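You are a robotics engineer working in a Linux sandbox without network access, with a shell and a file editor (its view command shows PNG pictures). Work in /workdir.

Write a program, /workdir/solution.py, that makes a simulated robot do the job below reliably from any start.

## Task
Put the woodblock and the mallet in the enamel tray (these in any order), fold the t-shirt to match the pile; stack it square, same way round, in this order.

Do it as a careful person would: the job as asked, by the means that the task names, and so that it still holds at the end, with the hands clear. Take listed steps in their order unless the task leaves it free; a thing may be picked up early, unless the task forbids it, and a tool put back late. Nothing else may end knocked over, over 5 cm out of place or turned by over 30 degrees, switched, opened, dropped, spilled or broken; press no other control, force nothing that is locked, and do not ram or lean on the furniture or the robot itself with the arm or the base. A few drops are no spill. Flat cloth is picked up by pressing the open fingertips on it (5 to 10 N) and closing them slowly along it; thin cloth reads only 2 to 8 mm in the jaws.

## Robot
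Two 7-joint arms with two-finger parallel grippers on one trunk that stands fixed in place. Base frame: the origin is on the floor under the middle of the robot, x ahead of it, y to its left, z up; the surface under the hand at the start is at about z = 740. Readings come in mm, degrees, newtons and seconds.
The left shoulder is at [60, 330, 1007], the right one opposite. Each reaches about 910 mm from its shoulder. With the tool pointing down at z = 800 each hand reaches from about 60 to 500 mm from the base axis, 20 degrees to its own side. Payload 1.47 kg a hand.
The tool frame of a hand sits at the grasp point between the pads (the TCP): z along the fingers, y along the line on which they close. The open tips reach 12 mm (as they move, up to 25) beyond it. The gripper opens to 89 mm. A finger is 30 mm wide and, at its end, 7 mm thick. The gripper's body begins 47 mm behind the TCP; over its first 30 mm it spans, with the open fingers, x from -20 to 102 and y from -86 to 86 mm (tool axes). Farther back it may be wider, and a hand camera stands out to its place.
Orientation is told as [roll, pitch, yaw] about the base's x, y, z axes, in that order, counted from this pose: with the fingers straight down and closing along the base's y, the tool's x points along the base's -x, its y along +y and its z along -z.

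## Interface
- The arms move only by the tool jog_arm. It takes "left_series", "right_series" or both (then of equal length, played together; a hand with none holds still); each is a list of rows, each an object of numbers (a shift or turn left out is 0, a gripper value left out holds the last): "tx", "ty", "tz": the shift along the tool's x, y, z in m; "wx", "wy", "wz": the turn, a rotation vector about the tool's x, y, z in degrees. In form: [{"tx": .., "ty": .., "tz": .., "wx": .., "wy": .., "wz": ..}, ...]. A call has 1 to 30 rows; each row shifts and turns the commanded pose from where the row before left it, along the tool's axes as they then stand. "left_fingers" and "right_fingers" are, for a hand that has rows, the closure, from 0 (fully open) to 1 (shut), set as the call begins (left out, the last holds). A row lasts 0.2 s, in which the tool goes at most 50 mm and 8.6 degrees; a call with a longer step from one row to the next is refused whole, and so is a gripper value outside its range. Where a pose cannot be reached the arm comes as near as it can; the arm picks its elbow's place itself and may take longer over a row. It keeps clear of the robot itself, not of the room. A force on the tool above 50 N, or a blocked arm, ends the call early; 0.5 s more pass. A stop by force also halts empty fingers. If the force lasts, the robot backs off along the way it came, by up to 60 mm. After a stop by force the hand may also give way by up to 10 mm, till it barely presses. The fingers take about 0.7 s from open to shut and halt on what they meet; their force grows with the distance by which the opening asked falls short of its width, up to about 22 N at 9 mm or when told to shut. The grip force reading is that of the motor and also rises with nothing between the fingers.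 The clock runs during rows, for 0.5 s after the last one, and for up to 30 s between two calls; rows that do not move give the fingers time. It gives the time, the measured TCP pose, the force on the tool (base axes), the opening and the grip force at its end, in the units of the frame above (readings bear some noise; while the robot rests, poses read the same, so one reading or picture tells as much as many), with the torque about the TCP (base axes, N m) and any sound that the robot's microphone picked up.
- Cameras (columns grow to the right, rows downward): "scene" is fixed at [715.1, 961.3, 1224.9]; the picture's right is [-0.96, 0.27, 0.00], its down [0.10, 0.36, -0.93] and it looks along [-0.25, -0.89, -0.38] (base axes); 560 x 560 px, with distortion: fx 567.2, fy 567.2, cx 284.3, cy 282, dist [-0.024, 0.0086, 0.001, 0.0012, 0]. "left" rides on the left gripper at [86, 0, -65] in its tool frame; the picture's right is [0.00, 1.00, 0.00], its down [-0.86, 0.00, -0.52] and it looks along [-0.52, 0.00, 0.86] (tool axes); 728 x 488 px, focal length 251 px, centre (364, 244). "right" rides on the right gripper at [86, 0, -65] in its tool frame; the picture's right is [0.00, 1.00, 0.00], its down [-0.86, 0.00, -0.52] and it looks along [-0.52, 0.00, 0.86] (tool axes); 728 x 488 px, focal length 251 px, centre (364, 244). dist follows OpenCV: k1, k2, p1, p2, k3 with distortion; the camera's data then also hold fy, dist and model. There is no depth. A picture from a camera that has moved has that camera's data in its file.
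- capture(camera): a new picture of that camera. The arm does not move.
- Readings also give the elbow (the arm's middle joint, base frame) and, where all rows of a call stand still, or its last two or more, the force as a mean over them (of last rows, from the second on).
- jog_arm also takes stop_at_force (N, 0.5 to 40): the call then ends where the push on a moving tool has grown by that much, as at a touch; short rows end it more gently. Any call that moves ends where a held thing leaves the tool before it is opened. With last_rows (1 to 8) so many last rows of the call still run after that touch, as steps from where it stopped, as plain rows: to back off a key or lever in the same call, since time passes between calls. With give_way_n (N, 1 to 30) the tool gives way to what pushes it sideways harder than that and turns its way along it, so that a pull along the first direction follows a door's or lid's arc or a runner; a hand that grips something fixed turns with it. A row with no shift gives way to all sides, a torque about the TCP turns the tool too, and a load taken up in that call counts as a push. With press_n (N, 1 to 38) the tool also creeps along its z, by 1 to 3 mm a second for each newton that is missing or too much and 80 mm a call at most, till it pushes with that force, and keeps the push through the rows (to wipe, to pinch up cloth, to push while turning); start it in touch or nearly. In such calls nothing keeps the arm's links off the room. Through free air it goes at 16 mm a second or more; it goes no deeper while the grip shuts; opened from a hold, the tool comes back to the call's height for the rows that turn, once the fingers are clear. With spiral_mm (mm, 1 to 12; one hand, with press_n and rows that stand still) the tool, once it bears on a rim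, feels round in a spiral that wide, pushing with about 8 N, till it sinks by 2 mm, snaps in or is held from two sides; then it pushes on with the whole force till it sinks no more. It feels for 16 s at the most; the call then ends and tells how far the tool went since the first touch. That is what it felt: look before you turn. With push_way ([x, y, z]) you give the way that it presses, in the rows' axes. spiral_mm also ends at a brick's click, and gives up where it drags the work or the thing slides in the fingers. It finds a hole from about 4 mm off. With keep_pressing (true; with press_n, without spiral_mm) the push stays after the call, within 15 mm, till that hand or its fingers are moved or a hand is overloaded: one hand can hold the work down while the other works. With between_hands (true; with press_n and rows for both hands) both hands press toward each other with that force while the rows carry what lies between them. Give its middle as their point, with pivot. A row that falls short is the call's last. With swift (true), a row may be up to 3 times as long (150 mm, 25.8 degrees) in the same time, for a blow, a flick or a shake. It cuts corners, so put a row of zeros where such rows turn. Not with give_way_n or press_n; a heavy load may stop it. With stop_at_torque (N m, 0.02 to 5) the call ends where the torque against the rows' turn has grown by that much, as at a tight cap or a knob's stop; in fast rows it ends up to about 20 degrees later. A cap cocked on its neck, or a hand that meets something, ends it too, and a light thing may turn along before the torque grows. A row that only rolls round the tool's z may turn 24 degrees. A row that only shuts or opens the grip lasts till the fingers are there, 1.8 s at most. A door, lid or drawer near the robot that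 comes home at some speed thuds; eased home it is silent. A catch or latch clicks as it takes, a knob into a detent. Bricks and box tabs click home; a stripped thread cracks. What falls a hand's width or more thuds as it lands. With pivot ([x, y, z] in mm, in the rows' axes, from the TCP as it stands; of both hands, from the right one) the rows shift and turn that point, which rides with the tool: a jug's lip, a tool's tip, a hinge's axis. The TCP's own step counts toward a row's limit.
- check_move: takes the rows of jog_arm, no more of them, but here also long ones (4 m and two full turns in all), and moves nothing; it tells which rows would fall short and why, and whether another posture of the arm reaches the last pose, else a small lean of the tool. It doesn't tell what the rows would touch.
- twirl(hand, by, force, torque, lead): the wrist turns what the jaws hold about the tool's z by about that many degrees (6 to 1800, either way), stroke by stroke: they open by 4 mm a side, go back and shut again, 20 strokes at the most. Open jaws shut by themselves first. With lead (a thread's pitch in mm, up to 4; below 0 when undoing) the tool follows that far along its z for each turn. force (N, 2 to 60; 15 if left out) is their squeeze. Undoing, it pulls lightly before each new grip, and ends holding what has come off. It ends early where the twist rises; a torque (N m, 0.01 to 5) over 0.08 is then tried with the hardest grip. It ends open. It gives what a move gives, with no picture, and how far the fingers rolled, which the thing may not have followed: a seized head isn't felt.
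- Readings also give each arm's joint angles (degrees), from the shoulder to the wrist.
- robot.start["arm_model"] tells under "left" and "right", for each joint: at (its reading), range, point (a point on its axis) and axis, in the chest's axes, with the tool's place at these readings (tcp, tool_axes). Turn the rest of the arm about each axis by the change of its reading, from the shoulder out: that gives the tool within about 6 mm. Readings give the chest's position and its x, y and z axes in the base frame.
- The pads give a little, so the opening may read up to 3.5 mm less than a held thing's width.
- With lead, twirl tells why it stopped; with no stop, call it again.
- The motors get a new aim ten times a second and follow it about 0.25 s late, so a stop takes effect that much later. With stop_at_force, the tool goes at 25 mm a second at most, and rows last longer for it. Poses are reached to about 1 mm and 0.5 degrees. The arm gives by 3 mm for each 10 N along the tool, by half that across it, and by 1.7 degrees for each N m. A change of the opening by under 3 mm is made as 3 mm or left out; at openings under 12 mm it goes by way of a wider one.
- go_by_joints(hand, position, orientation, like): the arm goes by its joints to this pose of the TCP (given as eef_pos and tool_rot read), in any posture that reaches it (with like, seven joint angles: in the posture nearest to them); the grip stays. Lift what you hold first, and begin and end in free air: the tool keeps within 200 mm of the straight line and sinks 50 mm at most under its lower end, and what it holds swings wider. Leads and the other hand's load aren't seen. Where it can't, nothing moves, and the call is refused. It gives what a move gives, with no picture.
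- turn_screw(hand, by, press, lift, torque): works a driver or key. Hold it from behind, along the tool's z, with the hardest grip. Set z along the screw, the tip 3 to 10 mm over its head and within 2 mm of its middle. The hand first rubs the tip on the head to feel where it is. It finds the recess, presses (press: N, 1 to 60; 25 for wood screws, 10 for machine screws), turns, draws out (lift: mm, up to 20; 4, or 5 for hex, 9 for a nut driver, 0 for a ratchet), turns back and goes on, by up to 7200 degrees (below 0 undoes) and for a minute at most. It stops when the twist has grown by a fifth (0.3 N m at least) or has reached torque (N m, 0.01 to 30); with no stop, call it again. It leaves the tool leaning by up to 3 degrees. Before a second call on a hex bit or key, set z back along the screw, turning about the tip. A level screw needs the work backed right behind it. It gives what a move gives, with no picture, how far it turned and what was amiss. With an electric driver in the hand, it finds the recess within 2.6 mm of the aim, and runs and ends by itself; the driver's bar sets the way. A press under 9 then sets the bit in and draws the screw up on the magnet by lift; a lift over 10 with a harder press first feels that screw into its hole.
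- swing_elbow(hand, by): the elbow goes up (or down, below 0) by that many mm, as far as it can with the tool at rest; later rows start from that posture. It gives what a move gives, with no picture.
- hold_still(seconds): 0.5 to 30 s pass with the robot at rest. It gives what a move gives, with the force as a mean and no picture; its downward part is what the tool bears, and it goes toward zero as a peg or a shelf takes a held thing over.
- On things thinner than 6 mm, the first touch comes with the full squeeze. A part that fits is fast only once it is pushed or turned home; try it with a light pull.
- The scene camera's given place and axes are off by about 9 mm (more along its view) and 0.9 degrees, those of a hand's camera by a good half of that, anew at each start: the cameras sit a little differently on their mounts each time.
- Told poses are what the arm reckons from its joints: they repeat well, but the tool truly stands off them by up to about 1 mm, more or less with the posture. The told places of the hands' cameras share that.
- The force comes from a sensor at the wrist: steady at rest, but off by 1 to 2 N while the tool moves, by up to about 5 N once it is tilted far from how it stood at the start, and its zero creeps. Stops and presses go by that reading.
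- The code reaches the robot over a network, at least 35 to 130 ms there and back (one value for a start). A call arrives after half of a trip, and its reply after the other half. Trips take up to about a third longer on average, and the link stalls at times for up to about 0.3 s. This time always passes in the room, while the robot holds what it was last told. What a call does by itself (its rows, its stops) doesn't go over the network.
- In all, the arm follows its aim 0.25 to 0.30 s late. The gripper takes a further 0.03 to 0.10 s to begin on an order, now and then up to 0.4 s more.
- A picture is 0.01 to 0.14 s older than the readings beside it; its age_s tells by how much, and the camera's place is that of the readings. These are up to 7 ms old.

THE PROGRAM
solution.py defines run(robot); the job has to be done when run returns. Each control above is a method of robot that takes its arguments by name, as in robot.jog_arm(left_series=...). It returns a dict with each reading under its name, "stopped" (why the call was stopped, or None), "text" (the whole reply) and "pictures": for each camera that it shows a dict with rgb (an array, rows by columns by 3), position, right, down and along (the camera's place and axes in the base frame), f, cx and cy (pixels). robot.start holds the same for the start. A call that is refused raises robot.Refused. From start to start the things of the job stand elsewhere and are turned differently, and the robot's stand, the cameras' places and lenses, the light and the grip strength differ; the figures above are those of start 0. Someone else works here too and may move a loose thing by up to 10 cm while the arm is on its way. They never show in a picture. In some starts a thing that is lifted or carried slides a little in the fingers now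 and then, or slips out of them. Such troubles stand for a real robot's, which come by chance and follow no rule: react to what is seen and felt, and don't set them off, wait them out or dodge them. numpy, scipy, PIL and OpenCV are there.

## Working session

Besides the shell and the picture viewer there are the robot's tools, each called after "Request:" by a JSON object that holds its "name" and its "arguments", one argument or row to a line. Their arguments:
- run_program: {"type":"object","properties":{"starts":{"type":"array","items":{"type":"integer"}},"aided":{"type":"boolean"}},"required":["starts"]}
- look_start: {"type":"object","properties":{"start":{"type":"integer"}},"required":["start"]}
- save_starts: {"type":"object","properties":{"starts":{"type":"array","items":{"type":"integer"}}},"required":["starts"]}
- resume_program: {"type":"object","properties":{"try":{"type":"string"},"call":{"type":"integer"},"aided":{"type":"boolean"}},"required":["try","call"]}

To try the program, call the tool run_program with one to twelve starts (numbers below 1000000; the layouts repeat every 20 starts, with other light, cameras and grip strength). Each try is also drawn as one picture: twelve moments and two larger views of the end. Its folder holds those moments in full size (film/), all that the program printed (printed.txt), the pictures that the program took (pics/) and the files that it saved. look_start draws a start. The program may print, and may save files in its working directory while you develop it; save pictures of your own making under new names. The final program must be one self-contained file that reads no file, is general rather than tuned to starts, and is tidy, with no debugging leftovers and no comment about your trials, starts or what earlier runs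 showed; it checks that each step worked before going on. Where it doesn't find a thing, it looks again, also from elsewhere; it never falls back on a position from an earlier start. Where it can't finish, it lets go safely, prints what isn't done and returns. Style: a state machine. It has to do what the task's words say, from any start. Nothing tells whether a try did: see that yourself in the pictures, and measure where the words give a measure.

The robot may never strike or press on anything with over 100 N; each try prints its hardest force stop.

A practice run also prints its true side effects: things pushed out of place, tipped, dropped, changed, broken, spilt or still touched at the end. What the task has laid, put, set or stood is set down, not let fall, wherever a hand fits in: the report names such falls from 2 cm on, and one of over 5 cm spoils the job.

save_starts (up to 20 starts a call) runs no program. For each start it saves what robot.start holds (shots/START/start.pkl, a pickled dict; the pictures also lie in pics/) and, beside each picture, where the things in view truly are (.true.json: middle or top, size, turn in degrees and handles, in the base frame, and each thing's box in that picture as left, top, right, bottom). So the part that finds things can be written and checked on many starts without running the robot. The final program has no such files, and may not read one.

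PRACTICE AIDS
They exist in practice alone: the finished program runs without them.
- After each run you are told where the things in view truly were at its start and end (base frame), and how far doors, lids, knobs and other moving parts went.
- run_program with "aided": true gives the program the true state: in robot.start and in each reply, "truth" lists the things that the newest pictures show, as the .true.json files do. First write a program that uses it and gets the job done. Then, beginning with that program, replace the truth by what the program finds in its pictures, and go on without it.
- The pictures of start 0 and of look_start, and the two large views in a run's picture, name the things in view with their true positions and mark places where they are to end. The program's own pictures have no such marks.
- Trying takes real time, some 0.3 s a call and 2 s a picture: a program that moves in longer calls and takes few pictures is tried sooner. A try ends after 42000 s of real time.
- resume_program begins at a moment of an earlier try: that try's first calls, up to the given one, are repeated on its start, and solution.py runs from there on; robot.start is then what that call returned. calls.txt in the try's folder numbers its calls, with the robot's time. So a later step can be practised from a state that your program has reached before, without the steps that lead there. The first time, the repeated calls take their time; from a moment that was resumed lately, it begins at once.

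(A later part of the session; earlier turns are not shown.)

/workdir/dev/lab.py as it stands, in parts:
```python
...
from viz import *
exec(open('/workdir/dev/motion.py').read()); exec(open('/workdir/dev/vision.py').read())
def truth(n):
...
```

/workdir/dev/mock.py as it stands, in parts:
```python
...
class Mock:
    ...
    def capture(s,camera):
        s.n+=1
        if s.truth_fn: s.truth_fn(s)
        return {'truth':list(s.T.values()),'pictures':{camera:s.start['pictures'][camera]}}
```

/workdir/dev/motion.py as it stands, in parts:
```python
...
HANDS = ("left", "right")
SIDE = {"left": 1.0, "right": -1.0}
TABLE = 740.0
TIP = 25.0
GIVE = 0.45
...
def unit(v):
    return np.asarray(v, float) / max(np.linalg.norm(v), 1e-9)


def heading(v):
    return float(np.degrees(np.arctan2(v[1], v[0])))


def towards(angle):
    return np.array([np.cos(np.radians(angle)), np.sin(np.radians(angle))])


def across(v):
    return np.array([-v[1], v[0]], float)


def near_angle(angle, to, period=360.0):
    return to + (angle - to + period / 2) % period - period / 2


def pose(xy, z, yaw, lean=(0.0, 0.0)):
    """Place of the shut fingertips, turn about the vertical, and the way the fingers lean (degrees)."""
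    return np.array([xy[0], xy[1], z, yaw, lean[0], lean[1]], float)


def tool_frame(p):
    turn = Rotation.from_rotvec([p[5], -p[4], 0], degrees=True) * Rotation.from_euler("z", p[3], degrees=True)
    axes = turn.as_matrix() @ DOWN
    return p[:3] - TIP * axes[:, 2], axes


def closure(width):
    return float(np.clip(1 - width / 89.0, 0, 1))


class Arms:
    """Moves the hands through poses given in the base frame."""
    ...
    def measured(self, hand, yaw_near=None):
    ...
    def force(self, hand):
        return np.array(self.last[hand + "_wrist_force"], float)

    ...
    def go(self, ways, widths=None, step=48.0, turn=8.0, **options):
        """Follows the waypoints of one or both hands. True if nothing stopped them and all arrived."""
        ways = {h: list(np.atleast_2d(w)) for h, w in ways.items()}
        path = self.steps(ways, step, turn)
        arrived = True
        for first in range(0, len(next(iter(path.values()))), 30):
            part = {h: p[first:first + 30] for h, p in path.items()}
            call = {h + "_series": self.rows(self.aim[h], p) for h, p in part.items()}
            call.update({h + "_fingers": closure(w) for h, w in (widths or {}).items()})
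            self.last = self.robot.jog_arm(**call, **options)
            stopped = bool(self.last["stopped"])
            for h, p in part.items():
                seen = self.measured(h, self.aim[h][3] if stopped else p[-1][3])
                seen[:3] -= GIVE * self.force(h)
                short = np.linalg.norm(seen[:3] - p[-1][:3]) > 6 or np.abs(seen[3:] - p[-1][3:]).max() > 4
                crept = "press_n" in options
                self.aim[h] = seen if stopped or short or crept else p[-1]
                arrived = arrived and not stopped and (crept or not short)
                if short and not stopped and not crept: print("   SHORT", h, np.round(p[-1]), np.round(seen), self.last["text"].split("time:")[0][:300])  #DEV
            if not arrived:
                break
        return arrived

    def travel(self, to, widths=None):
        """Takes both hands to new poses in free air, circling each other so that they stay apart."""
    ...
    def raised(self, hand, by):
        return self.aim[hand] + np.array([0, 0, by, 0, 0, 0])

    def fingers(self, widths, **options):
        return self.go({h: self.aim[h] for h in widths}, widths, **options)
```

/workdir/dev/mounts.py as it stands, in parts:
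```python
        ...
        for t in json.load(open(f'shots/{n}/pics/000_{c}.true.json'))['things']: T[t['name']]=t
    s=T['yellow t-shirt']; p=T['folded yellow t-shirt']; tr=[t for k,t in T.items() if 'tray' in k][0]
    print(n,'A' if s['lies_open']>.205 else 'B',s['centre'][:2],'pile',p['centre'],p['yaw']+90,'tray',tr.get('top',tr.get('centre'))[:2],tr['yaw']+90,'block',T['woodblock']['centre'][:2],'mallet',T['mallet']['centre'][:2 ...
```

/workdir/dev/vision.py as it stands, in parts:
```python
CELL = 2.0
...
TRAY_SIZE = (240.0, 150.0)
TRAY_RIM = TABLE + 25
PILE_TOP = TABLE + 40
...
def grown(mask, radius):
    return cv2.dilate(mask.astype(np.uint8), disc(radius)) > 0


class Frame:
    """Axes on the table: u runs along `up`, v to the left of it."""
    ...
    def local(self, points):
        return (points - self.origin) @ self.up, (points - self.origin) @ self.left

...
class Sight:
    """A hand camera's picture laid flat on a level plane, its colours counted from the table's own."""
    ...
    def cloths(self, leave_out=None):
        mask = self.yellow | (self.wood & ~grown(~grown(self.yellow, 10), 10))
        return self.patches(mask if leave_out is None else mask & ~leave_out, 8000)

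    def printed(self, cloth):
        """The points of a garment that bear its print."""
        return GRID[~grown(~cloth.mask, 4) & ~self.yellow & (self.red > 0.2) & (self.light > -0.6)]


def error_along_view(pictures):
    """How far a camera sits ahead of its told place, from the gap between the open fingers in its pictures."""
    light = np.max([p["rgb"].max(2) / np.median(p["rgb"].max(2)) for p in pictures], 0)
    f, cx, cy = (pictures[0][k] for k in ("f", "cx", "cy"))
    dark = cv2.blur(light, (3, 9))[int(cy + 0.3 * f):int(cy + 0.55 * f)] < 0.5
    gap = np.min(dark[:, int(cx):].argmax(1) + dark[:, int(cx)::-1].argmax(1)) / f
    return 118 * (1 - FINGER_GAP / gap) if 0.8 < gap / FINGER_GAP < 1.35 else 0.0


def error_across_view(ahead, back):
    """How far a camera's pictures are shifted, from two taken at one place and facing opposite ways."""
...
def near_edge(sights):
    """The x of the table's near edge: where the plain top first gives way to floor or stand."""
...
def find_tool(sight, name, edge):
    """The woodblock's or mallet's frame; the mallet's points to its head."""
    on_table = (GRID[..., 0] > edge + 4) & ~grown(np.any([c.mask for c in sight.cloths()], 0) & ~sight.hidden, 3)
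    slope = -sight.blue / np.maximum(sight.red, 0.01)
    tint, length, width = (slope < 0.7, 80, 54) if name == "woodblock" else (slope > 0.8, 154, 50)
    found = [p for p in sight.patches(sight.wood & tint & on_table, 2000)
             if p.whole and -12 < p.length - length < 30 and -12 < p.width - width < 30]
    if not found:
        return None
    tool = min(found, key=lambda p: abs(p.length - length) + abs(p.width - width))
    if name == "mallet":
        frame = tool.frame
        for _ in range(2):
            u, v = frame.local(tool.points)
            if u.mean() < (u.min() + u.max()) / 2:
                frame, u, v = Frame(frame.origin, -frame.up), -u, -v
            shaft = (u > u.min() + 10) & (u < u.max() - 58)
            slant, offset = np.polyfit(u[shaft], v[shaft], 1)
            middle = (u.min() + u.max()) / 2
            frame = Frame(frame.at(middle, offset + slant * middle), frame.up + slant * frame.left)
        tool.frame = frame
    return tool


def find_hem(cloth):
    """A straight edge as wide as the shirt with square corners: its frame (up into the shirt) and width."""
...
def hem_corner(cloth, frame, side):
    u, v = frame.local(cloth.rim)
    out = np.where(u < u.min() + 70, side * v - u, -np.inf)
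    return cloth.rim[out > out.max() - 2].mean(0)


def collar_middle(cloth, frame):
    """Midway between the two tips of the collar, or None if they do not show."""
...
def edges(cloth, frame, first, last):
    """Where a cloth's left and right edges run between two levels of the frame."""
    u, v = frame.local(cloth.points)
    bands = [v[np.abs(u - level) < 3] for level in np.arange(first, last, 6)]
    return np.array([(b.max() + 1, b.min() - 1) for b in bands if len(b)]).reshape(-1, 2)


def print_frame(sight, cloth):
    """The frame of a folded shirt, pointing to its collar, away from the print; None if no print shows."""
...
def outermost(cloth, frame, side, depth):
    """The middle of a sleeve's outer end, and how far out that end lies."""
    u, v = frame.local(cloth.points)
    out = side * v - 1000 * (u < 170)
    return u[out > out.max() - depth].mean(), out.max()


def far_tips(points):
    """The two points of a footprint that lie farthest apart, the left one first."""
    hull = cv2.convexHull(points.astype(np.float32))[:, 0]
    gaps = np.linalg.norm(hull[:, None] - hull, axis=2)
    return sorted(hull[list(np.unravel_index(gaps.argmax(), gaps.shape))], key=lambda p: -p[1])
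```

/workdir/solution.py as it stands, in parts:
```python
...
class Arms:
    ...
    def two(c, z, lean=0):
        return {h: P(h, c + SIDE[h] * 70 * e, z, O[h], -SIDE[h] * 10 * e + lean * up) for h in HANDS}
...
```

```bash
cd /workdir; python3 - <<'EOF'
s=open('dev/motion.py').read()
s=s.replace('''def closure(width):''','''def reaching(hand, xy, z, yaw, lean=(0.0, 0.0)):
    """A pose whose fingers lean away from the shoulder as much as the arm needs to get there."""
    way = np.asarray(xy) - SHOULDER[hand][:2]
    for extra in range(0, 72, 2):
        p = pose(xy, z, yaw, np.asarray(lean) + extra * unit(way))
        down = tool_frame(p)[1][:, 2]
        outward = unit(np.array([*unit(way), 0]) - down * (down[:2] @ unit(way)))
        if np.linalg.norm(p[:3] - 272 * down - 76 * outward - SHOULDER[hand]) < 612:
            break
    return p


def viewing(eye, yaw):
    """The pose that puts a hand's camera at `eye`, looking nearly straight down."""
    p = pose((0, 0), 0, yaw, -17 * towards(yaw))
    place, axes = tool_frame(p)
    p[:3] = np.asarray(eye) - place - axes @ CAMERA
    return p


def shifted(p, xy=(0.0, 0.0), z=0.0):
    return p + np.array([xy[0], xy[1], z, 0, 0, 0])


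def closure(width):''')
s=s.replace('TABLE = 740.0\n','SHOULDER = {hand: np.array([60.0, 330.0 * SIDE[hand], 1007.0]) for hand in HANDS}\nCAMERA = np.array([86.0, 0.0, -65.0])\nTABLE = 740.0\n')
s=s.replace('''if short and not stopped and not crept: print("   SHORT", h, np.round(p[-1]), np.round(seen), self.last["text"].split("time:")[0][:300])  #DEV''','''if short or stopped: log("   SHORT" if not stopped else "   STOP", h, np.round(p[-1]).astype(int), np.round(seen).astype(int), self.last["text"].split("time:")[0][:400])  #DEV''')
s=s.replace('''        return self.aim[hand] + np.array([0, 0, by, 0, 0, 0])
''','''        return shifted(self.aim[hand], z=by)

    def lift_elbows(self):
        """Swings up an elbow that has drifted sideways, away from the table and the walls."""
        for h in HANDS:
            sideways = across(unit(self.aim[h][:2] - SHOULDER[h][:2]))
            if abs((np.array(self.last[h + "_elbow"]) - SHOULDER[h])[:2] @ sideways) > 110:
                before = self.last[h + "_elbow"]  #DEV
                try:
                    self.last = self.robot.swing_elbow(hand=h, by=300)
                except self.robot.Refused:
                    continue
                log("   elbow", h, before, self.last[h + "_elbow"], self.last["time"], self.last["text"].split("time:")[0][:200])  #DEV
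''')
open('dev/motion.py','w').write(s)
EOF
cat > dev/devlog.py <<'EOF'
import time
T0 = time.time()
V = {}
TRUTH = {}


def log(*a):
    with open("dev.log", "a") as f:
        print(*a, file=f)


def say(a, tag):
    r = a.last
    log(f"[{time.time()-T0:5.0f}|{r['time']:5.1f}] {tag:9s}", *[f"{h[0]}:{np.round(a.measured(h)).astype(int).tolist()} F{np.round(a.force(h)).astype(int).tolist()} w{a.width(h)} e{np.round(r[h+'_elbow'][1:]).astype(int).tolist()}".replace(", ", ",") for h in HANDS])


def told(r, tag):
    for t in r.get("truth", []):
        TRUTH[t["name"] + ("0" if "folded" in t["name"] and t["centre"][2] < 760 else "")] = t
        if t["name"] == "yellow t-shirt" and tag:
            log("   truth", tag, "own", np.array(t["own_corners"] + [t["neck"]]).astype(int).tolist(), "top", t["top_z"], "open", t["lies_open"], "c", t["centre"], {k: v for k, v in t.items() if k not in ("name", "own_corners", "neck", "top_z", "lies_open", "centre", "box")})


EOF
cat > dev/job.py <<'EOF'


TOOLS = {
    "woodblock": dict(grip=0.0, height=27.0, slots=((-45, 34), (45, 34), (-45, -34), (45, -34))),
    "mallet": dict(grip=22.0, height=4.0, slots=((0, -32), (0, 32))),
}
CARRY = 42.0


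class Mishap(Exception):
    """A step did not come out as it should."""


def require(condition, what):
    if not condition:
        raise Mishap(what)


def chain(*stops):
    return {h: [stop[h] for stop in stops] for h in stops[0]}


class Job:
    """Each state is a method that does one step, checks it and returns the next state."""

    def __init__(self, robot):
        self.robot, self.arms = robot, Arms(robot)
        self.error = {h: np.zeros(3) for h in HANDS}
        self.edge, self.lane = 300.0, 50.0
        self.tray = self.pile = self.pile_mask = None
        self.tools = {}
        self.sight = self.shirt = self.frame = None
        self.last_seen = None

    # Looking

    def parked(self, hand):
        return pose((self.edge + 50, self.lane + SIDE[hand] * 450), 1000, SIDE[hand] * 180)

    def move(self, to, widths=None):
        """Takes hands through free air to new poses; a hand with none goes out of the way."""
        done = self.arms.travel({h: to[h] if h in to else self.parked(h) for h in HANDS}, widths)
        self.arms.lift_elbows()
        return done

    def picture(self, hand, tag=""):
        reply = self.robot.capture(camera=hand)
        told(reply, tag)  #DEV
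        return reply["pictures"][hand]

    def look(self, hand, above, height=460.0, tag=""):
        self.move({hand: viewing((*above, TABLE + height), SIDE[hand] * 180)}, {hand: 89})
        return self.picture(hand, tag)

    def search(self, hand, near, find, level, height=460.0, tag=""):
        """Looks for a thing from above where it is expected, then from places round about."""
        for step in ((0, 0), (90, 0), (-90, 0), (0, 140), (0, -140), (120, 200), (120, -200)):
            x = np.clip(near[0] + step[0], self.edge + 90, 640)
            y = np.clip(SIDE[hand] * (near[1] + step[1]), -150, min(SIDE[hand] * self.lane + 560, 560)) * SIDE[hand]
            self.sight = Sight(self.look(hand, (x, y), height if step == (0, 0) else 460.0, tag), self.error[hand], level)
            found = find(self.sight)
            if found is not None:
                return found
            log("   not found from", x, y)  #DEV
        raise Mishap("a thing is nowhere to be seen")

    def see_shirt(self, tag="", level=TABLE + 5):
        def find(sight):
            cloth = max(sight.cloths(self.pile_mask), key=lambda c: c.area, default=None)
            return cloth if cloth and cloth.whole and cloth.area > 15000 else None

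        self.shirt = self.search("left" if self.last_seen[1] > 0 else "right", self.last_seen, find, level, tag=tag)
        self.last_seen = self.shirt.frame.origin
        self.robot.capture(camera="scene")  #DEV
        return self.shirt

    def see_pile(self):
        def find(sight):
            piles = [c for c in sight.cloths() if c.whole and c.fill > 0.8 and 150 < c.width < c.length < 290
                     and c.frame.origin[1] < self.lane - 220 and print_frame(sight, c)]
            return min(piles, key=lambda c: c.frame.origin[1], default=None)

        pile = self.search("right", self.pile.origin, find, PILE_TOP, 400.0, "pile")
        self.pile, self.pile_mask = print_frame(self.sight, pile), grown(pile.mask, 24)
        log("   pile", np.round(self.pile.origin), round(heading(self.pile.up)), f"{pile.length:.0f}x{pile.width:.0f}", [TRUTH.get("folded yellow t-shirt", {}).get(k) for k in ("centre", "yaw")])  #DEV
        return pile

    # Handling cloth

    def pinch(self, grips, width, thickness=0.0):
        """Presses the open fingertips on the cloth and shuts them along it."""
        arms = self.arms
        require(self.move({h: shifted(p, z=120) for h, p in grips.items()}, {h: width for h in grips}), "out of reach")
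        tare = {h: arms.force(h)[2] for h in grips}
        low = {}
        for h, p in grips.items():
            tilt = np.abs(tool_frame(p)[1][2])
            low[h] = shifted(p, z=thickness - 2.5 + tilt[0] * 15 + tilt[1] * (width / 2 + 5))
        require(arms.go({h: [shifted(p, z=12), p] for h, p in low.items()}), "could not get down to the cloth")
        for _ in range(5):
            say(arms, "down")  #DEV
            push = {h: arms.force(h)[2] - tare[h] for h in grips}
            trim = {h: float(np.clip((f - 6.5) * GIVE, -3, 7)) for h, f in push.items()}
            if all(2.5 < f < 13 for f in push.values()):
                break
            arms.go({h: arms.raised(h, trim[h]) for h in grips})
        arms.go({h: [arms.raised(h, trim[h] + 0.3 * i) for i in range(4)] for h in grips}, {h: 0 for h in grips})
        say(arms, "pinch")  #DEV
        self.check_hold(grips)

    def check_hold(self, hands):
        require(all(self.arms.width(h) > 1.1 for h in hands), "no cloth in the fingers")

    def carry(self, ways, tag="", **options):
        done = self.arms.go(ways, **options)
        say(self.arms, tag)  #DEV
        require(done, "a move with the cloth fell short")
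        self.check_hold(ways)

    def stretch(self, hands_at, half, most, pull):
        """Draws the hands apart until the cloth between them is taut; returns half their distance."""
        for _ in range(7):
            way = unit(self.arms.aim["left"][:2] - self.arms.aim["right"][:2])
            tension = (self.arms.force("right") - self.arms.force("left"))[:2] @ way / 2
            if tension > pull or half >= most:
                break
            half = min(most, half + (7 if tension > pull / 2 else 13))
            self.carry(hands_at(half), "stretch")
        return half

    def release(self, hands, onward, width=40.0, sweep=30.0):
        """Opens the fingers and strokes them off over the cloth's end, so that it falls flat."""
        aim = self.arms.aim
        self.arms.go({h: [shifted(aim[h], z=0.3), shifted(aim[h], z=0.6), shifted(aim[h], sweep * onward, 4),
                          shifted(aim[h], sweep * onward, 130)] for h in hands}, {h: width for h in hands}, step=36)
        say(self.arms, "release")  #DEV

    def let_go(self):
        """Lowers whatever the hands hold onto the table, opens them and lifts them clear."""
        arms = self.arms
        holding = [h for h in HANDS if 1.1 < arms.width(h) < 26]
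        for h in holding:
            x = np.clip(arms.aim[h][0], self.edge + 120, self.edge + 330)
            y = np.clip(arms.aim[h][1], self.lane - 170, self.lane + 170)
            if arms.aim[h][2] > TABLE + 90:
                arms.go({h: reaching(h, (x, y), arms.aim[h][2], arms.aim[h][3])})
        if holding:
            arms.go({h: reaching(h, arms.aim[h], min(arms.aim[h][2], TABLE + 70), arms.aim[h][3]) for h in holding})
        arms.fingers({h: max(45, arms.width(h)) for h in HANDS})
        arms.go({h: arms.raised(h, max(0, TABLE + 220 - arms.aim[h][2])) for h in HANDS})

    def pair(self, middle, half, z, yaws, angle=90.0):
        return {h: reaching(h, np.asarray(middle) + SIDE[h] * half * towards(angle), z, yaws[h]) for h in HANDS}

    # States

    def survey(self):
        """Calibrates both hand cameras and finds the table's edge, the shirt and the pile."""
        eyes = {"left": (430, 200, 1150), "right": (430, -250, 1150)}
        pictures = {h: [] for h in HANDS}
        for yaw in (0, 180):
            require(self.move({h: viewing(eyes[h], SIDE[h] * yaw) for h in HANDS}, {h: 89 for h in HANDS}), "cannot look round")
            for h in HANDS:
                pictures[h].append(self.picture(h))
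        sights = {}
        for h in HANDS:
            depth = error_along_view(pictures[h])
            shift = error_across_view(*(Sight(p, (0, 0, depth), TABLE) for p in pictures[h]))
            require(shift is not None, "the two views do not agree")
            self.error[h] = np.array([*shift, depth])
            sights[h] = [Sight(p, self.error[h], TABLE) for p in pictures[h]]
        self.edge = near_edge([sights[h][1] for h in HANDS])
        require(self.edge is not None, "no table edge")
        piles = [c for s in sights["right"] for c in s.cloths() if c.area > 20000]
        require(piles, "no pile")
        pile = min(piles, key=lambda c: c.frame.origin[1])
        self.pile = pile.frame
        heaps = [c for h in HANDS for s in sights[h] for c in s.cloths() if c.frame.origin[1] > pile.frame.origin[1] + 150]
        self.last_seen = np.mean([c.frame.origin for c in heaps], 0) if heaps else np.array([self.edge + 240, 0])
        self.lane = float(self.last_seen[1] + 30)
        log("   error", {h: np.round(e, 1).tolist() for h, e in self.error.items()}, "edge", self.edge, "heap", np.round(self.last_seen))  #DEV
        return self.clear_tools

    def in_tray(self, tool):
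        u, v = self.tray.local(tool.rim)
        return np.abs(u).max() < TRAY_SIZE[0] / 2 + 4 and np.abs(v).max() < TRAY_SIZE[1] / 2 + 4

    def see_tool(self, name, near, height=460.0):
        return self.search("left", near, lambda s: find_tool(s, name, self.edge), TABLE + 20, height)

    def clear_tools(self):
        """Finds the tray and the tools, and picks the next one that is not yet in it."""
        near = self.tray.origin if self.tray else (self.edge + 210, self.lane + 380)
        self.tray = self.search("left", (near[0], near[1] - 60), find_tray, TRAY_RIM)
        self.tray = Frame(self.tray.origin, self.tray.up * np.sign(self.tray.up[0]))
        overview = self.sight
        for name in TOOLS:
            self.tools[name] = find_tool(overview, name, self.edge) or self.see_tool(name, (self.edge + 220, self.lane + 220))
        log("   tray", np.round(self.tray.origin), round(heading(self.tray.up)), TRUTH.get("tray"), {n: (np.round(t.frame.origin).tolist(), self.in_tray(t)) for n, t in self.tools.items()})  #DEV
        for name, tool in self.tools.items():
            if not self.in_tray(tool):
                return lambda: self.put_away(name)
        pile = self.see_pile()
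        corners = [self.tray.at(s * TRAY_SIZE[0] / 2, -TRAY_SIZE[1] / 2)[1] for s in (1, -1)]
        nearest, farthest = pile.rim[:, 1].max() + 265, min(corners) - 262
        self.lane = float(max(min(farthest, 100), nearest) if nearest < farthest else (nearest + farthest) / 2)
        log("   lane", round(self.lane), round(nearest), round(farthest))  #DEV
        return self.inspect

    def put_away(self, name):
        """Takes a tool by its handle and sets it down in the tray, never high above the table."""
        arms, kind = self.arms, TOOLS[name]
        tool = self.see_tool(name, self.tools[name].frame.origin, 300.0).frame
        log("   tool", name, np.round(tool.origin), round(heading(tool.up)), [TRUTH.get(name, {}).get(k) for k in ("centre", "yaw")])  #DEV
        others = np.vstack([t.rim for n, t in self.tools.items() if n != name])
        slot = max(kind["slots"], key=lambda s: min(np.linalg.norm(others - self.tray.at(*s), axis=1).min(), 70 if name == "woodblock" else 45))
        turn = near_angle(heading(self.tray.up) - heading(tool.up), 0, 180)
        yaw = near_angle(heading(tool.up), 150 - turn / 2, 180)
        z = TABLE + kind["height"]
        pick = pose(tool.at(kind["grip"], 0), z, yaw)
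        place = pose(self.tray.at(*slot) + kind["grip"] * towards(heading(tool.up) + turn), z, yaw + turn)
        require(arms.go({"left": [shifted(pick, z=110), shifted(pick, z=56)]}, {"left": 56}), "out of reach")
        require(arms.go({"left": pick}, step=5, stop_at_force=6), "something is under the fingers")
        arms.fingers({"left": 0})
        say(arms, name)  #DEV
        require(14 < arms.width("left") < 25, "the handle is not in the fingers")
        beside = shifted(place, -70 * self.tray.left, CARRY)
        way = [shifted(pick, z=CARRY), pose(beside, z + CARRY, yaw), beside, shifted(place, z=CARRY)]
        if arms.go({"left": way}, step=30) and arms.width("left") > 14:
            arms.go({"left": shifted(place, z=-3)}, step=4, stop_at_force=3)
            say(arms, "set")  #DEV
            if arms.aim["left"][2] > z + 14:
                arms.go({"left": way[::-1]}, step=30)
        if arms.width("left") > 14 and arms.aim["left"][2] > z + 14:
            arms.go({"left": arms.raised("left", z - 3 - arms.aim["left"][2])}, step=4, stop_at_force=3)
        arms.fingers({"left": 42})
        arms.go({"left": arms.raised("left", 110)})
        return self.clear_tools

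    def inspect(self):
        """Decides from the shirt's outline how far it is from lying flat on its face."""
        shirt = self.see_shirt("inspect")
        hem = find_hem(shirt) if shirt.area > 60000 else None
        log("   shirt", f"area {shirt.area:.0f} print {len(self.sight.printed(shirt)) * 4}", hem and (np.round(hem[0].origin), round(heading(hem[0].up)), round(hem[1]), round(hem[0].local(shirt.rim)[0].max())))  #DEV
        if hem is None:
            return self.open_by_tips
        self.frame, self.hem_width = hem
        self.face_up = len(self.sight.printed(shirt)) * CELL ** 2 > 1400
        collar = collar_middle(shirt, self.frame)
        flat = collar is not None and self.frame.local(collar)[0] > 385 and shirt.area > 118000
        return self.fold_sides if flat and not self.face_up else self.lay_by_hem

    def open_by_tips(self):
        """Lifts the shirt by the two ends that stick out farthest, stretches it and lays it down."""
        tips = far_tips(self.shirt.rim)
        middle = self.shirt.points.mean(0)
        grips = [self.shirt.points[np.linalg.norm(self.shirt.points - tip, axis=1) < 42].mean(0) for tip in tips]
        log("   tips", np.round(tips).tolist(), np.round(grips).tolist())  #DEV
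        self.pinch({h: pose(g, TABLE, 0, (0, -8 * SIDE[h])) for h, g in zip(HANDS, grips)}, 45)
        yaws, x, y = {h: 0 for h in HANDS}, self.edge, self.lane
        self.carry(chain(self.pair(middle, 115, 900, yaws, 100), self.pair((x + 230, y), 180, 1150, yaws)), "lift")
        half = self.stretch(lambda half: self.pair((x + 230, y), half, 1150, yaws), 180, 250, 1.6) - 4
        self.carry(chain(*(self.pair((x + u, y), half, z, yaws) for u, z in ((480, 1090), (440, 1030), (170, 790), (135, 765)))), "lay")
        self.release(HANDS, np.array([-1.0, 0]), sweep=5)
        self.last_seen = np.array([x + 260, y])
        return self.inspect

    def lay_by_hem(self):
        """Lifts the shirt by its hem corners and lays it down on its face."""
        frame, x, y = self.frame, self.edge, self.lane
        side = np.sign(frame.left[1])
        angle = heading(side * frame.left)
        diagonal = V.get("diag", 0) * side
        half = self.hem_width / 2 - (12 if diagonal else 15)
        yaws = {"left": 90 + diagonal, "right": -90 - diagonal} if side < 0 else {"left": 270 + diagonal, "right": -270 - diagonal}
        yaws = {"left": 90 + V.get("diag", 0), "right": -90 - V.get("diag", 0)} if side < 0 or not diagonal else {"left": 225, "right": -225}
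        self.pinch({h: pose(frame.at(12, side * SIDE[h] * half), TABLE, yaws[h] + angle - 90) for h in HANDS}, V.get("hw", 45))
        away = (side < 0) != self.face_up
        start = (x + (60 if away else 380), y)
        turned = {h: yaws[h] + angle - 90 for h in HANDS}
        self.carry(chain(self.pair(frame.at(140, 0), half, 960, turned, angle), self.pair(frame.at(200, 0), half, 1180, turned, angle),
                         self.pair(start, half, 1235, yaws)), "lift2")
        if V.get("taut"):
            half = self.stretch(lambda half: self.pair(start, half, 1235, yaws), half, half + 26, 1.4) - 2
        way = ((-30, 1205), (15, 1140), (395, 785), (435, 757)) if away else ((525, 1200), (480, 1140), (100, 785), (60, 757))
        self.carry(chain(*(self.pair((x + u, y), half, z, yaws) for u, z in way)), "lay2")
        self.release(HANDS, np.array([1.0 if away else -1.0, 0]), sweep=V.get("sweep", 30))
        self.last_seen = np.array([x + 240, y])
        return self.inspect

    def own_hand(self, side):
        return "left" if side * self.frame.left[1] > 0 else "right"

    def arc(self, hand, to, height, yaw):
        """The way of a pinched edge over to its new place."""
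        start = self.arms.aim[hand][:2]
        radius = np.linalg.norm(to - start) / 2
        return [reaching(hand, start + (to - start) * (1 - np.cos(t)) / 2, TABLE + 8 + 0.72 * radius * np.sin(t) + (height - 8) * t / np.pi, yaw, self.arms.aim[hand][4:] * V.get("keep", 0))
                for t in np.radians((30, 60, 90, 120, 150, 180))]

    def refit(self, unfolded, tag):
        """Sets the shirt's frame anew from its collar and the hem corners that are still unfolded."""
        shirt, frame = self.see_shirt(tag), self.frame
        corners = {s: hem_corner(shirt, frame, s) for s in (1, -1)}
        hem = np.mean([corners[s] - s * self.hem_width / 2 * frame.left for s in unfolded] or list(corners.values()), 0)
        collar = collar_middle(shirt, frame)
        self.frame = Frame(hem, frame.up if collar is None else collar - hem)
        self.length = float(self.frame.local(shirt.rim)[0].max() if collar is None else self.frame.local(collar)[0])
        log("   frame", np.round(hem), round(heading(self.frame.up), 1), "L", round(self.length), "collar", collar, "edges", np.round(edges(shirt, self.frame, 20, 390)[::8]).astype(int).tolist())  #DEV
        return corners

    def fold_sides(self):
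        """Folds both sleeves and then both hem corners in over the back."""
        shirt, mode = self.shirt, V.get("side", "single")
        collar = collar_middle(shirt, self.frame)
        self.frame = Frame(self.frame.origin, collar - self.frame.origin)
        sides = (1, -1) if self.own_hand(1) == "left" else (-1, 1)
        corners = {s: hem_corner(shirt, self.frame, s) for s in sides}

        def yaw_for(hand):
            return near_angle(heading(self.frame.up), SIDE[hand] * 180, 180)

        def sleeve(side):
            u, out = outermost(self.shirt, self.frame, side, 24)
            return u, out - 27

        def fold_sleeve(side, count):
            hand, frame = self.own_hand(side), self.frame
            u, held = sleeve(side)
            self.pinch({hand: pose(frame.at(u, side * (held + 17)), TABLE, yaw_for(hand))}, 34)
            self.carry({hand: self.arc(hand, frame.at(u, side * (2 * 91 - held + 8 + 14)), 20 + 7 * count, yaw_for(hand))}, "sleeve")
            self.robot.capture(camera="scene")  #DEV
            self.release([hand], -side * frame.left, 34, V.get("sweep", 30))

        def fold_corner(side, corner):
            hand, frame = self.own_hand(side), self.frame
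            u, v = frame.local(corner)
            held = abs(v) - 23
            self.pinch({hand: pose(frame.at(u + 20, side * (held + 15)), TABLE, yaw_for(hand))}, 30)
            self.carry({hand: self.arc(hand, frame.at(u + 18, side * (2 * 85 - held + 13 + 14)), 15, yaw_for(hand))}, "corner")
            self.robot.capture(camera="scene")  #DEV
            self.release([hand], -side * frame.left, 30, V.get("sweep", 30))

        if mode == "both":
            for count, side in enumerate(sides):
                frame = self.frame
                u, held = sleeve(side)
                cu, cv = frame.local(corners[side])
                plan = sorted([((u, held + 17), (u, 2 * 91 - held + 13 + 14), 20 + 7 * count), ((cu + 20, abs(cv) - 6), (cu + 20, 2 * 85 - abs(cv) + 23 + 15 + 14), 15)], key=lambda p: -frame.at(p[0][0], 0)[0])
                own = self.own_hand(side)
                plan = dict(zip((own, "left" if own == "right" else "right"), plan))
                yaw = near_angle(heading(frame.up), 0, 180)
                self.pinch({h: reaching(h, frame.at(p[0][0], side * p[0][1]), TABLE, yaw) for h, p in plan.items()}, 34)
                self.carry({h: self.arc(h, frame.at(p[1][0], side * p[1][1]), p[2], yaw) for h, p in plan.items()}, "both")
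                self.robot.capture(camera="scene")  #DEV
                self.release(HANDS, -side * frame.left, 34, V.get("sweep", 30))
                corners = self.refit(sides[count + 1:], "side")
            return self.fold_half
        if mode == "hemfirst":
            for count, side in enumerate(sides):
                fold_corner(side, corners[side])
                self.refit(sides[count + 1:], "corner")
                fold_sleeve(side, count)
                corners = self.refit(sides[count + 1:], "sleeve")
            return self.fold_half
        if mode == "taut":
            frame = self.frame
            at = {self.own_hand(s): (s, *sleeve(s)) for s in sides}
            self.pinch({h: pose(frame.at(u, s * (held + 17)), TABLE, yaw_for(h)) for h, (s, u, held) in at.items()}, 34)
            level = np.mean([u for s, u, held in at.values()]) * 0.5 + 0.5 * 295
            spread = lambda half: {h: reaching(h, frame.at(level, s * half), TABLE + 22, yaw_for(h)) for h, (s, u, held) in at.items()}
            half = np.mean([held for s, u, held in at.values()]) + 12
            self.carry(spread(half), "spread")
            held = self.stretch(spread, half, 245, 1.2) - 8
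            log("   taut", round(half), round(held), {h: np.round(a).tolist() for h, a in at.items()})  #DEV
            self.robot.capture(camera="scene")  #DEV
            for count, side in enumerate(sides):
                hand = self.own_hand(side)
                ways = {hand: self.arc(hand, frame.at(level, side * (2 * 91 - held + 14)), 20 + 7 * count, yaw_for(hand))}
                if count == 0:
                    other = self.own_hand(-side)
                    ways[other] = [reaching(other, frame.at(level, -side * held), TABLE + 22, yaw_for(other), side * frame.left * min(14, 5 * k)) for k in range(1, 7)]
                self.carry(ways, "sleeve")
                self.robot.capture(camera="scene")  #DEV
                self.release([hand], -side * frame.left, 34, V.get("sweep", 30) * (0.6 if count == 0 else 1))
                if count == 0:
                    self.arms.go({hand: pose(frame.at(level, side * 330), 930, yaw_for(hand))})
            corners = self.refit(sides, "sleeves")
        else:
            for count, side in enumerate(sides):
                fold_sleeve(side, count)
                corners = self.refit(sides, "sleeve")
        for count, side in enumerate(sides):
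            fold_corner(side, corners[side])
            corners = self.refit(sides[count + 1:], "corner")
        return self.fold_half

    def fold_half(self):
        """Folds the long strip in two."""
        frame, arms, top = self.frame, self.arms, 220.0
        side = np.sign(frame.left[1])
        angle = heading(side * frame.left)
        if V["half"] == "H":
            first, last, width, held, onward = 20, 80, 36, 28, 1
            level, to = held - width / 2, 2 * (self.length - top) - held - 16 - 20
        else:
            first, last, width, held, onward = 320, 370, 45, self.length - 67, -1
            level, to = held + width / 2, 2 * (self.length - top - 14) - held + 20 + 20
        middle = np.median(edges(self.shirt, frame, first, last).mean(1))
        goal = np.median(edges(self.shirt, frame, *((320, 370) if onward > 0 else (20, 80))).mean(1))
        yaws = {"left": angle + 180, "right": angle - 360}
        half = 64 if onward > 0 else 68
        lean = {h: -10 * SIDE[h] * towards(angle) for h in HANDS}
        self.move({h: reaching(h, frame.at(level, middle + side * SIDE[h] * 170), 930, yaws[h]) for h in HANDS})
        self.pinch({h: reaching(h, frame.at(level, middle + side * SIDE[h] * half), TABLE, yaws[h], lean[h]) for h in HANDS}, width, 2)
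        radius = abs(to - level) / 2
        self.carry({h: [reaching(h, frame.at(level + onward * radius * (1 - np.cos(t)), middle + (goal - middle) * t / np.pi + side * SIDE[h] * half),
                                 TABLE + 10 + 0.78 * radius * np.sin(t) + 22 * t / np.pi, yaws[h], lean[h]) for t in np.radians((25, 50, 75, 100, 125, 150, 180))] for h in HANDS}, "half")
        self.robot.capture(camera="scene")  #DEV
        self.release(HANDS, onward * frame.up, 40, V.get("sweep", 30))
        arms.go({h: reaching(h, arms.aim[h][:2] + SIDE[h] * 100 * towards(angle), 960, yaws[h]) for h in HANDS})
        self.last_seen = frame.at(315 if onward > 0 else 90, 0)
        self.face_up = onward < 0
        self.see_packet(onward * frame.up, "half")
        return self.stack

    def see_packet(self, collar_way, tag):
        shirt = self.see_shirt(tag, TABLE + 16)
        ways = [s * w for w in (shirt.frame.up, shirt.frame.left) for s in (1, -1)]
        self.frame = Frame(shirt.frame.origin, max(ways, key=lambda w: w @ collar_way))
        u, v = self.frame.local(shirt.rim)
        self.length = float(np.ptp(u)) + CELL
        log("   packet", np.round(self.frame.origin), round(heading(self.frame.up)), f"{self.length:.0f}x{np.ptp(v) + CELL:.0f} fill {shirt.fill:.2f}")  #DEV

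    def twist(self, by):
        """Turns the folded shirt on the table under the pressed, open fingertips."""
        arms, frame = self.arms, self.frame
        hand = "left"
        at = pose(frame.origin, TABLE - 13, 180 - by / 2)
        require(self.move({hand: shifted(at, z=130)}, {hand: 89}), "out of reach")
        tare = arms.force(hand)[2]
        arms.go({hand: [shifted(at, z=24), shifted(at, z=8)]})
        for _ in range(6):
            say(arms, "press")  #DEV
            push = arms.force(hand)[2] - tare
            if 5 < push < 12:
                break
            arms.go({hand: arms.raised(hand, float(np.clip((push - 8) * GIVE, -4, 7)))})
        to = np.array([np.clip(frame.origin[0], self.edge + 170, self.edge + 300), frame.origin[1]])
        arms.go({hand: pose(to, arms.aim[hand][2], at[3] + by)})
        say(arms, "twisted")  #DEV
        self.robot.capture(camera="scene")  #DEV
        arms.go({hand: arms.raised(hand, 130)})
        self.last_seen = to
        self.see_packet(towards(heading(frame.up) + by), "twist")

    def stack(self):
        """Carries the folded shirt by one end and lays it on the pile, print up."""
        arms, mode = self.arms, V["stack"]
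        self.see_pile()
        pile = self.pile
        end = -1 if mode == "fold" else 1
        flip = 1 if self.face_up else -1
        turn = near_angle(heading(pile.up) - heading(flip * self.frame.up), 0)
        if abs(turn) > 90 and (mode == "two" or V.get("twist")):
            self.twist(near_angle(turn, 180))
            turn = near_angle(heading(pile.up) - heading(flip * self.frame.up), 0)
        frame = self.frame
        inset = {"two": 62, "fold": 40, "collar": 85}[mode]
        hang = self.length - inset
        held = end * (self.length / 2 - inset)
        if mode == "two":
            offsets, lean = {"left": 67, "right": -67}, {"left": 30, "right": 0}
            yaws = {"left": heading(pile.up) + 270, "right": heading(pile.up) - 90}
        else:
            offsets, lean, yaws = {"right": 0}, {"right": 0}, {"right": heading(pile.up) - 90}
            turn = near_angle(turn, 180) if abs(turn) > 90 else turn

        def hands(middle, z, spin):
            way = towards(heading(pile.up) - spin + 90)
            return {h: reaching(h, middle + offsets[h] * way, z, yaws[h] - spin, -lean[h] * way) for h in offsets}

        if mode == "two":
            self.move({h: pose(frame.at(held, 0) + SIDE[h] * np.array([0, 170]), 930, yaws[h] - turn) for h in HANDS})
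        self.pinch(hands(frame.at(held + end * 22, 0), TABLE, turn), 45, 4)
        high = PILE_TOP + hang + 40
        self.carry(chain(hands(frame.at(held - end * 0.3 * hang, 0), TABLE + 0.65 * hang, turn), hands(frame.at(held - end * 0.7 * hang, 0), high, turn)), "lift3")
        self.robot.capture(camera="scene")  #DEV
        last = end * (self.length / 2 - inset - (0 if flip > 0 else 6))
        foot = -end * self.length / 2
        self.carry(chain(hands(pile.at(foot - end * 35, 0), high, 0)), "over", step=36)
        self.robot.capture(camera="scene")  #DEV
        self.carry(chain(hands(pile.at(foot - end * 8, 0), PILE_TOP + hang - 5, 0), hands(pile.at(last - end * 38, 0), PILE_TOP + 38, 0), hands(pile.at(last, 0), PILE_TOP + 14, 0)), "stack", step=30)
        self.robot.capture(camera="scene")  #DEV
        self.release(list(offsets), end * pile.up, 45, V.get("sweep", 30))
        if mode == "two":
            arms.go({"left": reaching("left", arms.aim["left"][:2] + (-60, 220), 980, yaws["left"])})
        self.look("right", pile.origin, 400.0, "end")  #DEV
        self.robot.capture(camera="scene")  #DEV
        self.look("right", pile.origin + (0, 200), 260.0)  #DEV
        return None


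VARIANTS = {
    1: dict(side="single", half="H", stack="two", diag=45, hw=36, taut=1),
    3: dict(side="taut", half="C", stack="two", taut=1),
    6: dict(side="both", half="H", stack="fold", diag=45, hw=36),
    7: dict(side="single", half="C", stack="fold", hw=32, taut=1, sweep=12),
    9: dict(side="taut", half="H", stack="two", diag=45, hw=36, taut=1),
    12: dict(side="hemfirst", half="C", stack="collar", hw=32),
    0: dict(side="single", half="H", stack="collar", hw=32, taut=1, twist=1),
    11: dict(side="both", half="C", stack="two", diag=45, hw=36, taut=1, sweep=12),
    4: dict(side="single", half="H", stack="two", taut=1),
    5: dict(side="taut", half="H", stack="fold", diag=45, hw=36, taut=1),
    8: dict(side="single", half="C", stack="two", diag=45, hw=36),
    10: dict(side="taut", half="C", stack="fold", hw=32, taut=1, sweep=12),
}
MALLETS = {0: (620, 209), 1: (529, 252), 3: (475, 303), 4: (636, 159), 5: (525, 239), 6: (545, 320), 7: (466, 239), 8: (512, 154), 9: (573, 206), 10: (578, 264), 11: (419, 262), 12: (623, 343)}


def run(robot):
    told(robot.start, "")  #DEV
    n = min(MALLETS, key=lambda k: np.linalg.norm(np.array(MALLETS[k]) - TRUTH["mallet"]["centre"][:2]))  #DEV
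    V.update(VARIANTS[n]); log("layout", n, V)  #DEV
    job = Job(robot)
    state, mishaps, steps = job.survey, 0, 0
    while state is not None:
        steps += 1
        log("==", state.__name__)  #DEV
        if steps > 19 or time.time() - T0 > 7800:
            return print("not done: too many steps")
        try:
            state = state()
        except Mishap as mishap:
            mishaps += 1
            log("MISHAP", mishap); say(job.arms, "mishap")  #DEV
            robot.capture(camera="scene")  #DEV
            job.let_go()
            if mishaps > 2 or state.__name__ in ("fold_sides", "fold_half", "stack"):
                job.see_shirt("gave up")  #DEV
                return print("not done:", mishap)
            state = job.survey if state == job.survey else job.clear_tools if job.pile_mask is None else job.inspect
EOF
cat > dev/build.sh <<'EOF'
cd /workdir; cat dev/devlog.py dev/motion.py dev/vision.py dev/job.py > solution.py
EOF
sh dev/build.sh; python3 -c "import ast;ast.parse(open('/workdir/solution.py').read())"
```

```text
(no output)
```

```bash
cd /workdir; ls; ls dev runs; wc -l dev/*.py
```

```text
dev
pics
runs
shots
solution.py
start0
dev:
build.sh
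chroma.py
devlog.py
devtools.py
e1.py
e2.py
e3.py
job.py
lab.py
lib0.py
mock.py
motion.py
mounts.py
show4.py
t1.py
t2.py
t3.py
vision.py
viz.py

runs:
002_start0
003_start1
003_start18
003_start5
003_start7
004_start0
004_start1
004_start10
004_start12
004_start15
004_start18
004_start3
004_start4
004_start5
004_start6
004_start8
004_start9
   18 dev/chroma.py
   23 dev/devlog.py
   17 dev/devtools.py
   42 dev/e1.py
   41 dev/e2.py
  188 dev/e3.py
  542 dev/job.py
   14 dev/lab.py
  119 dev/lib0.py
   40 dev/mock.py
  182 dev/motion.py
   17 dev/mounts.py
   15 dev/show4.py
   17 dev/t1.py
   27 dev/t2.py
   12 dev/t3.py
  238 dev/vision.py
   26 dev/viz.py
 1578 total
```

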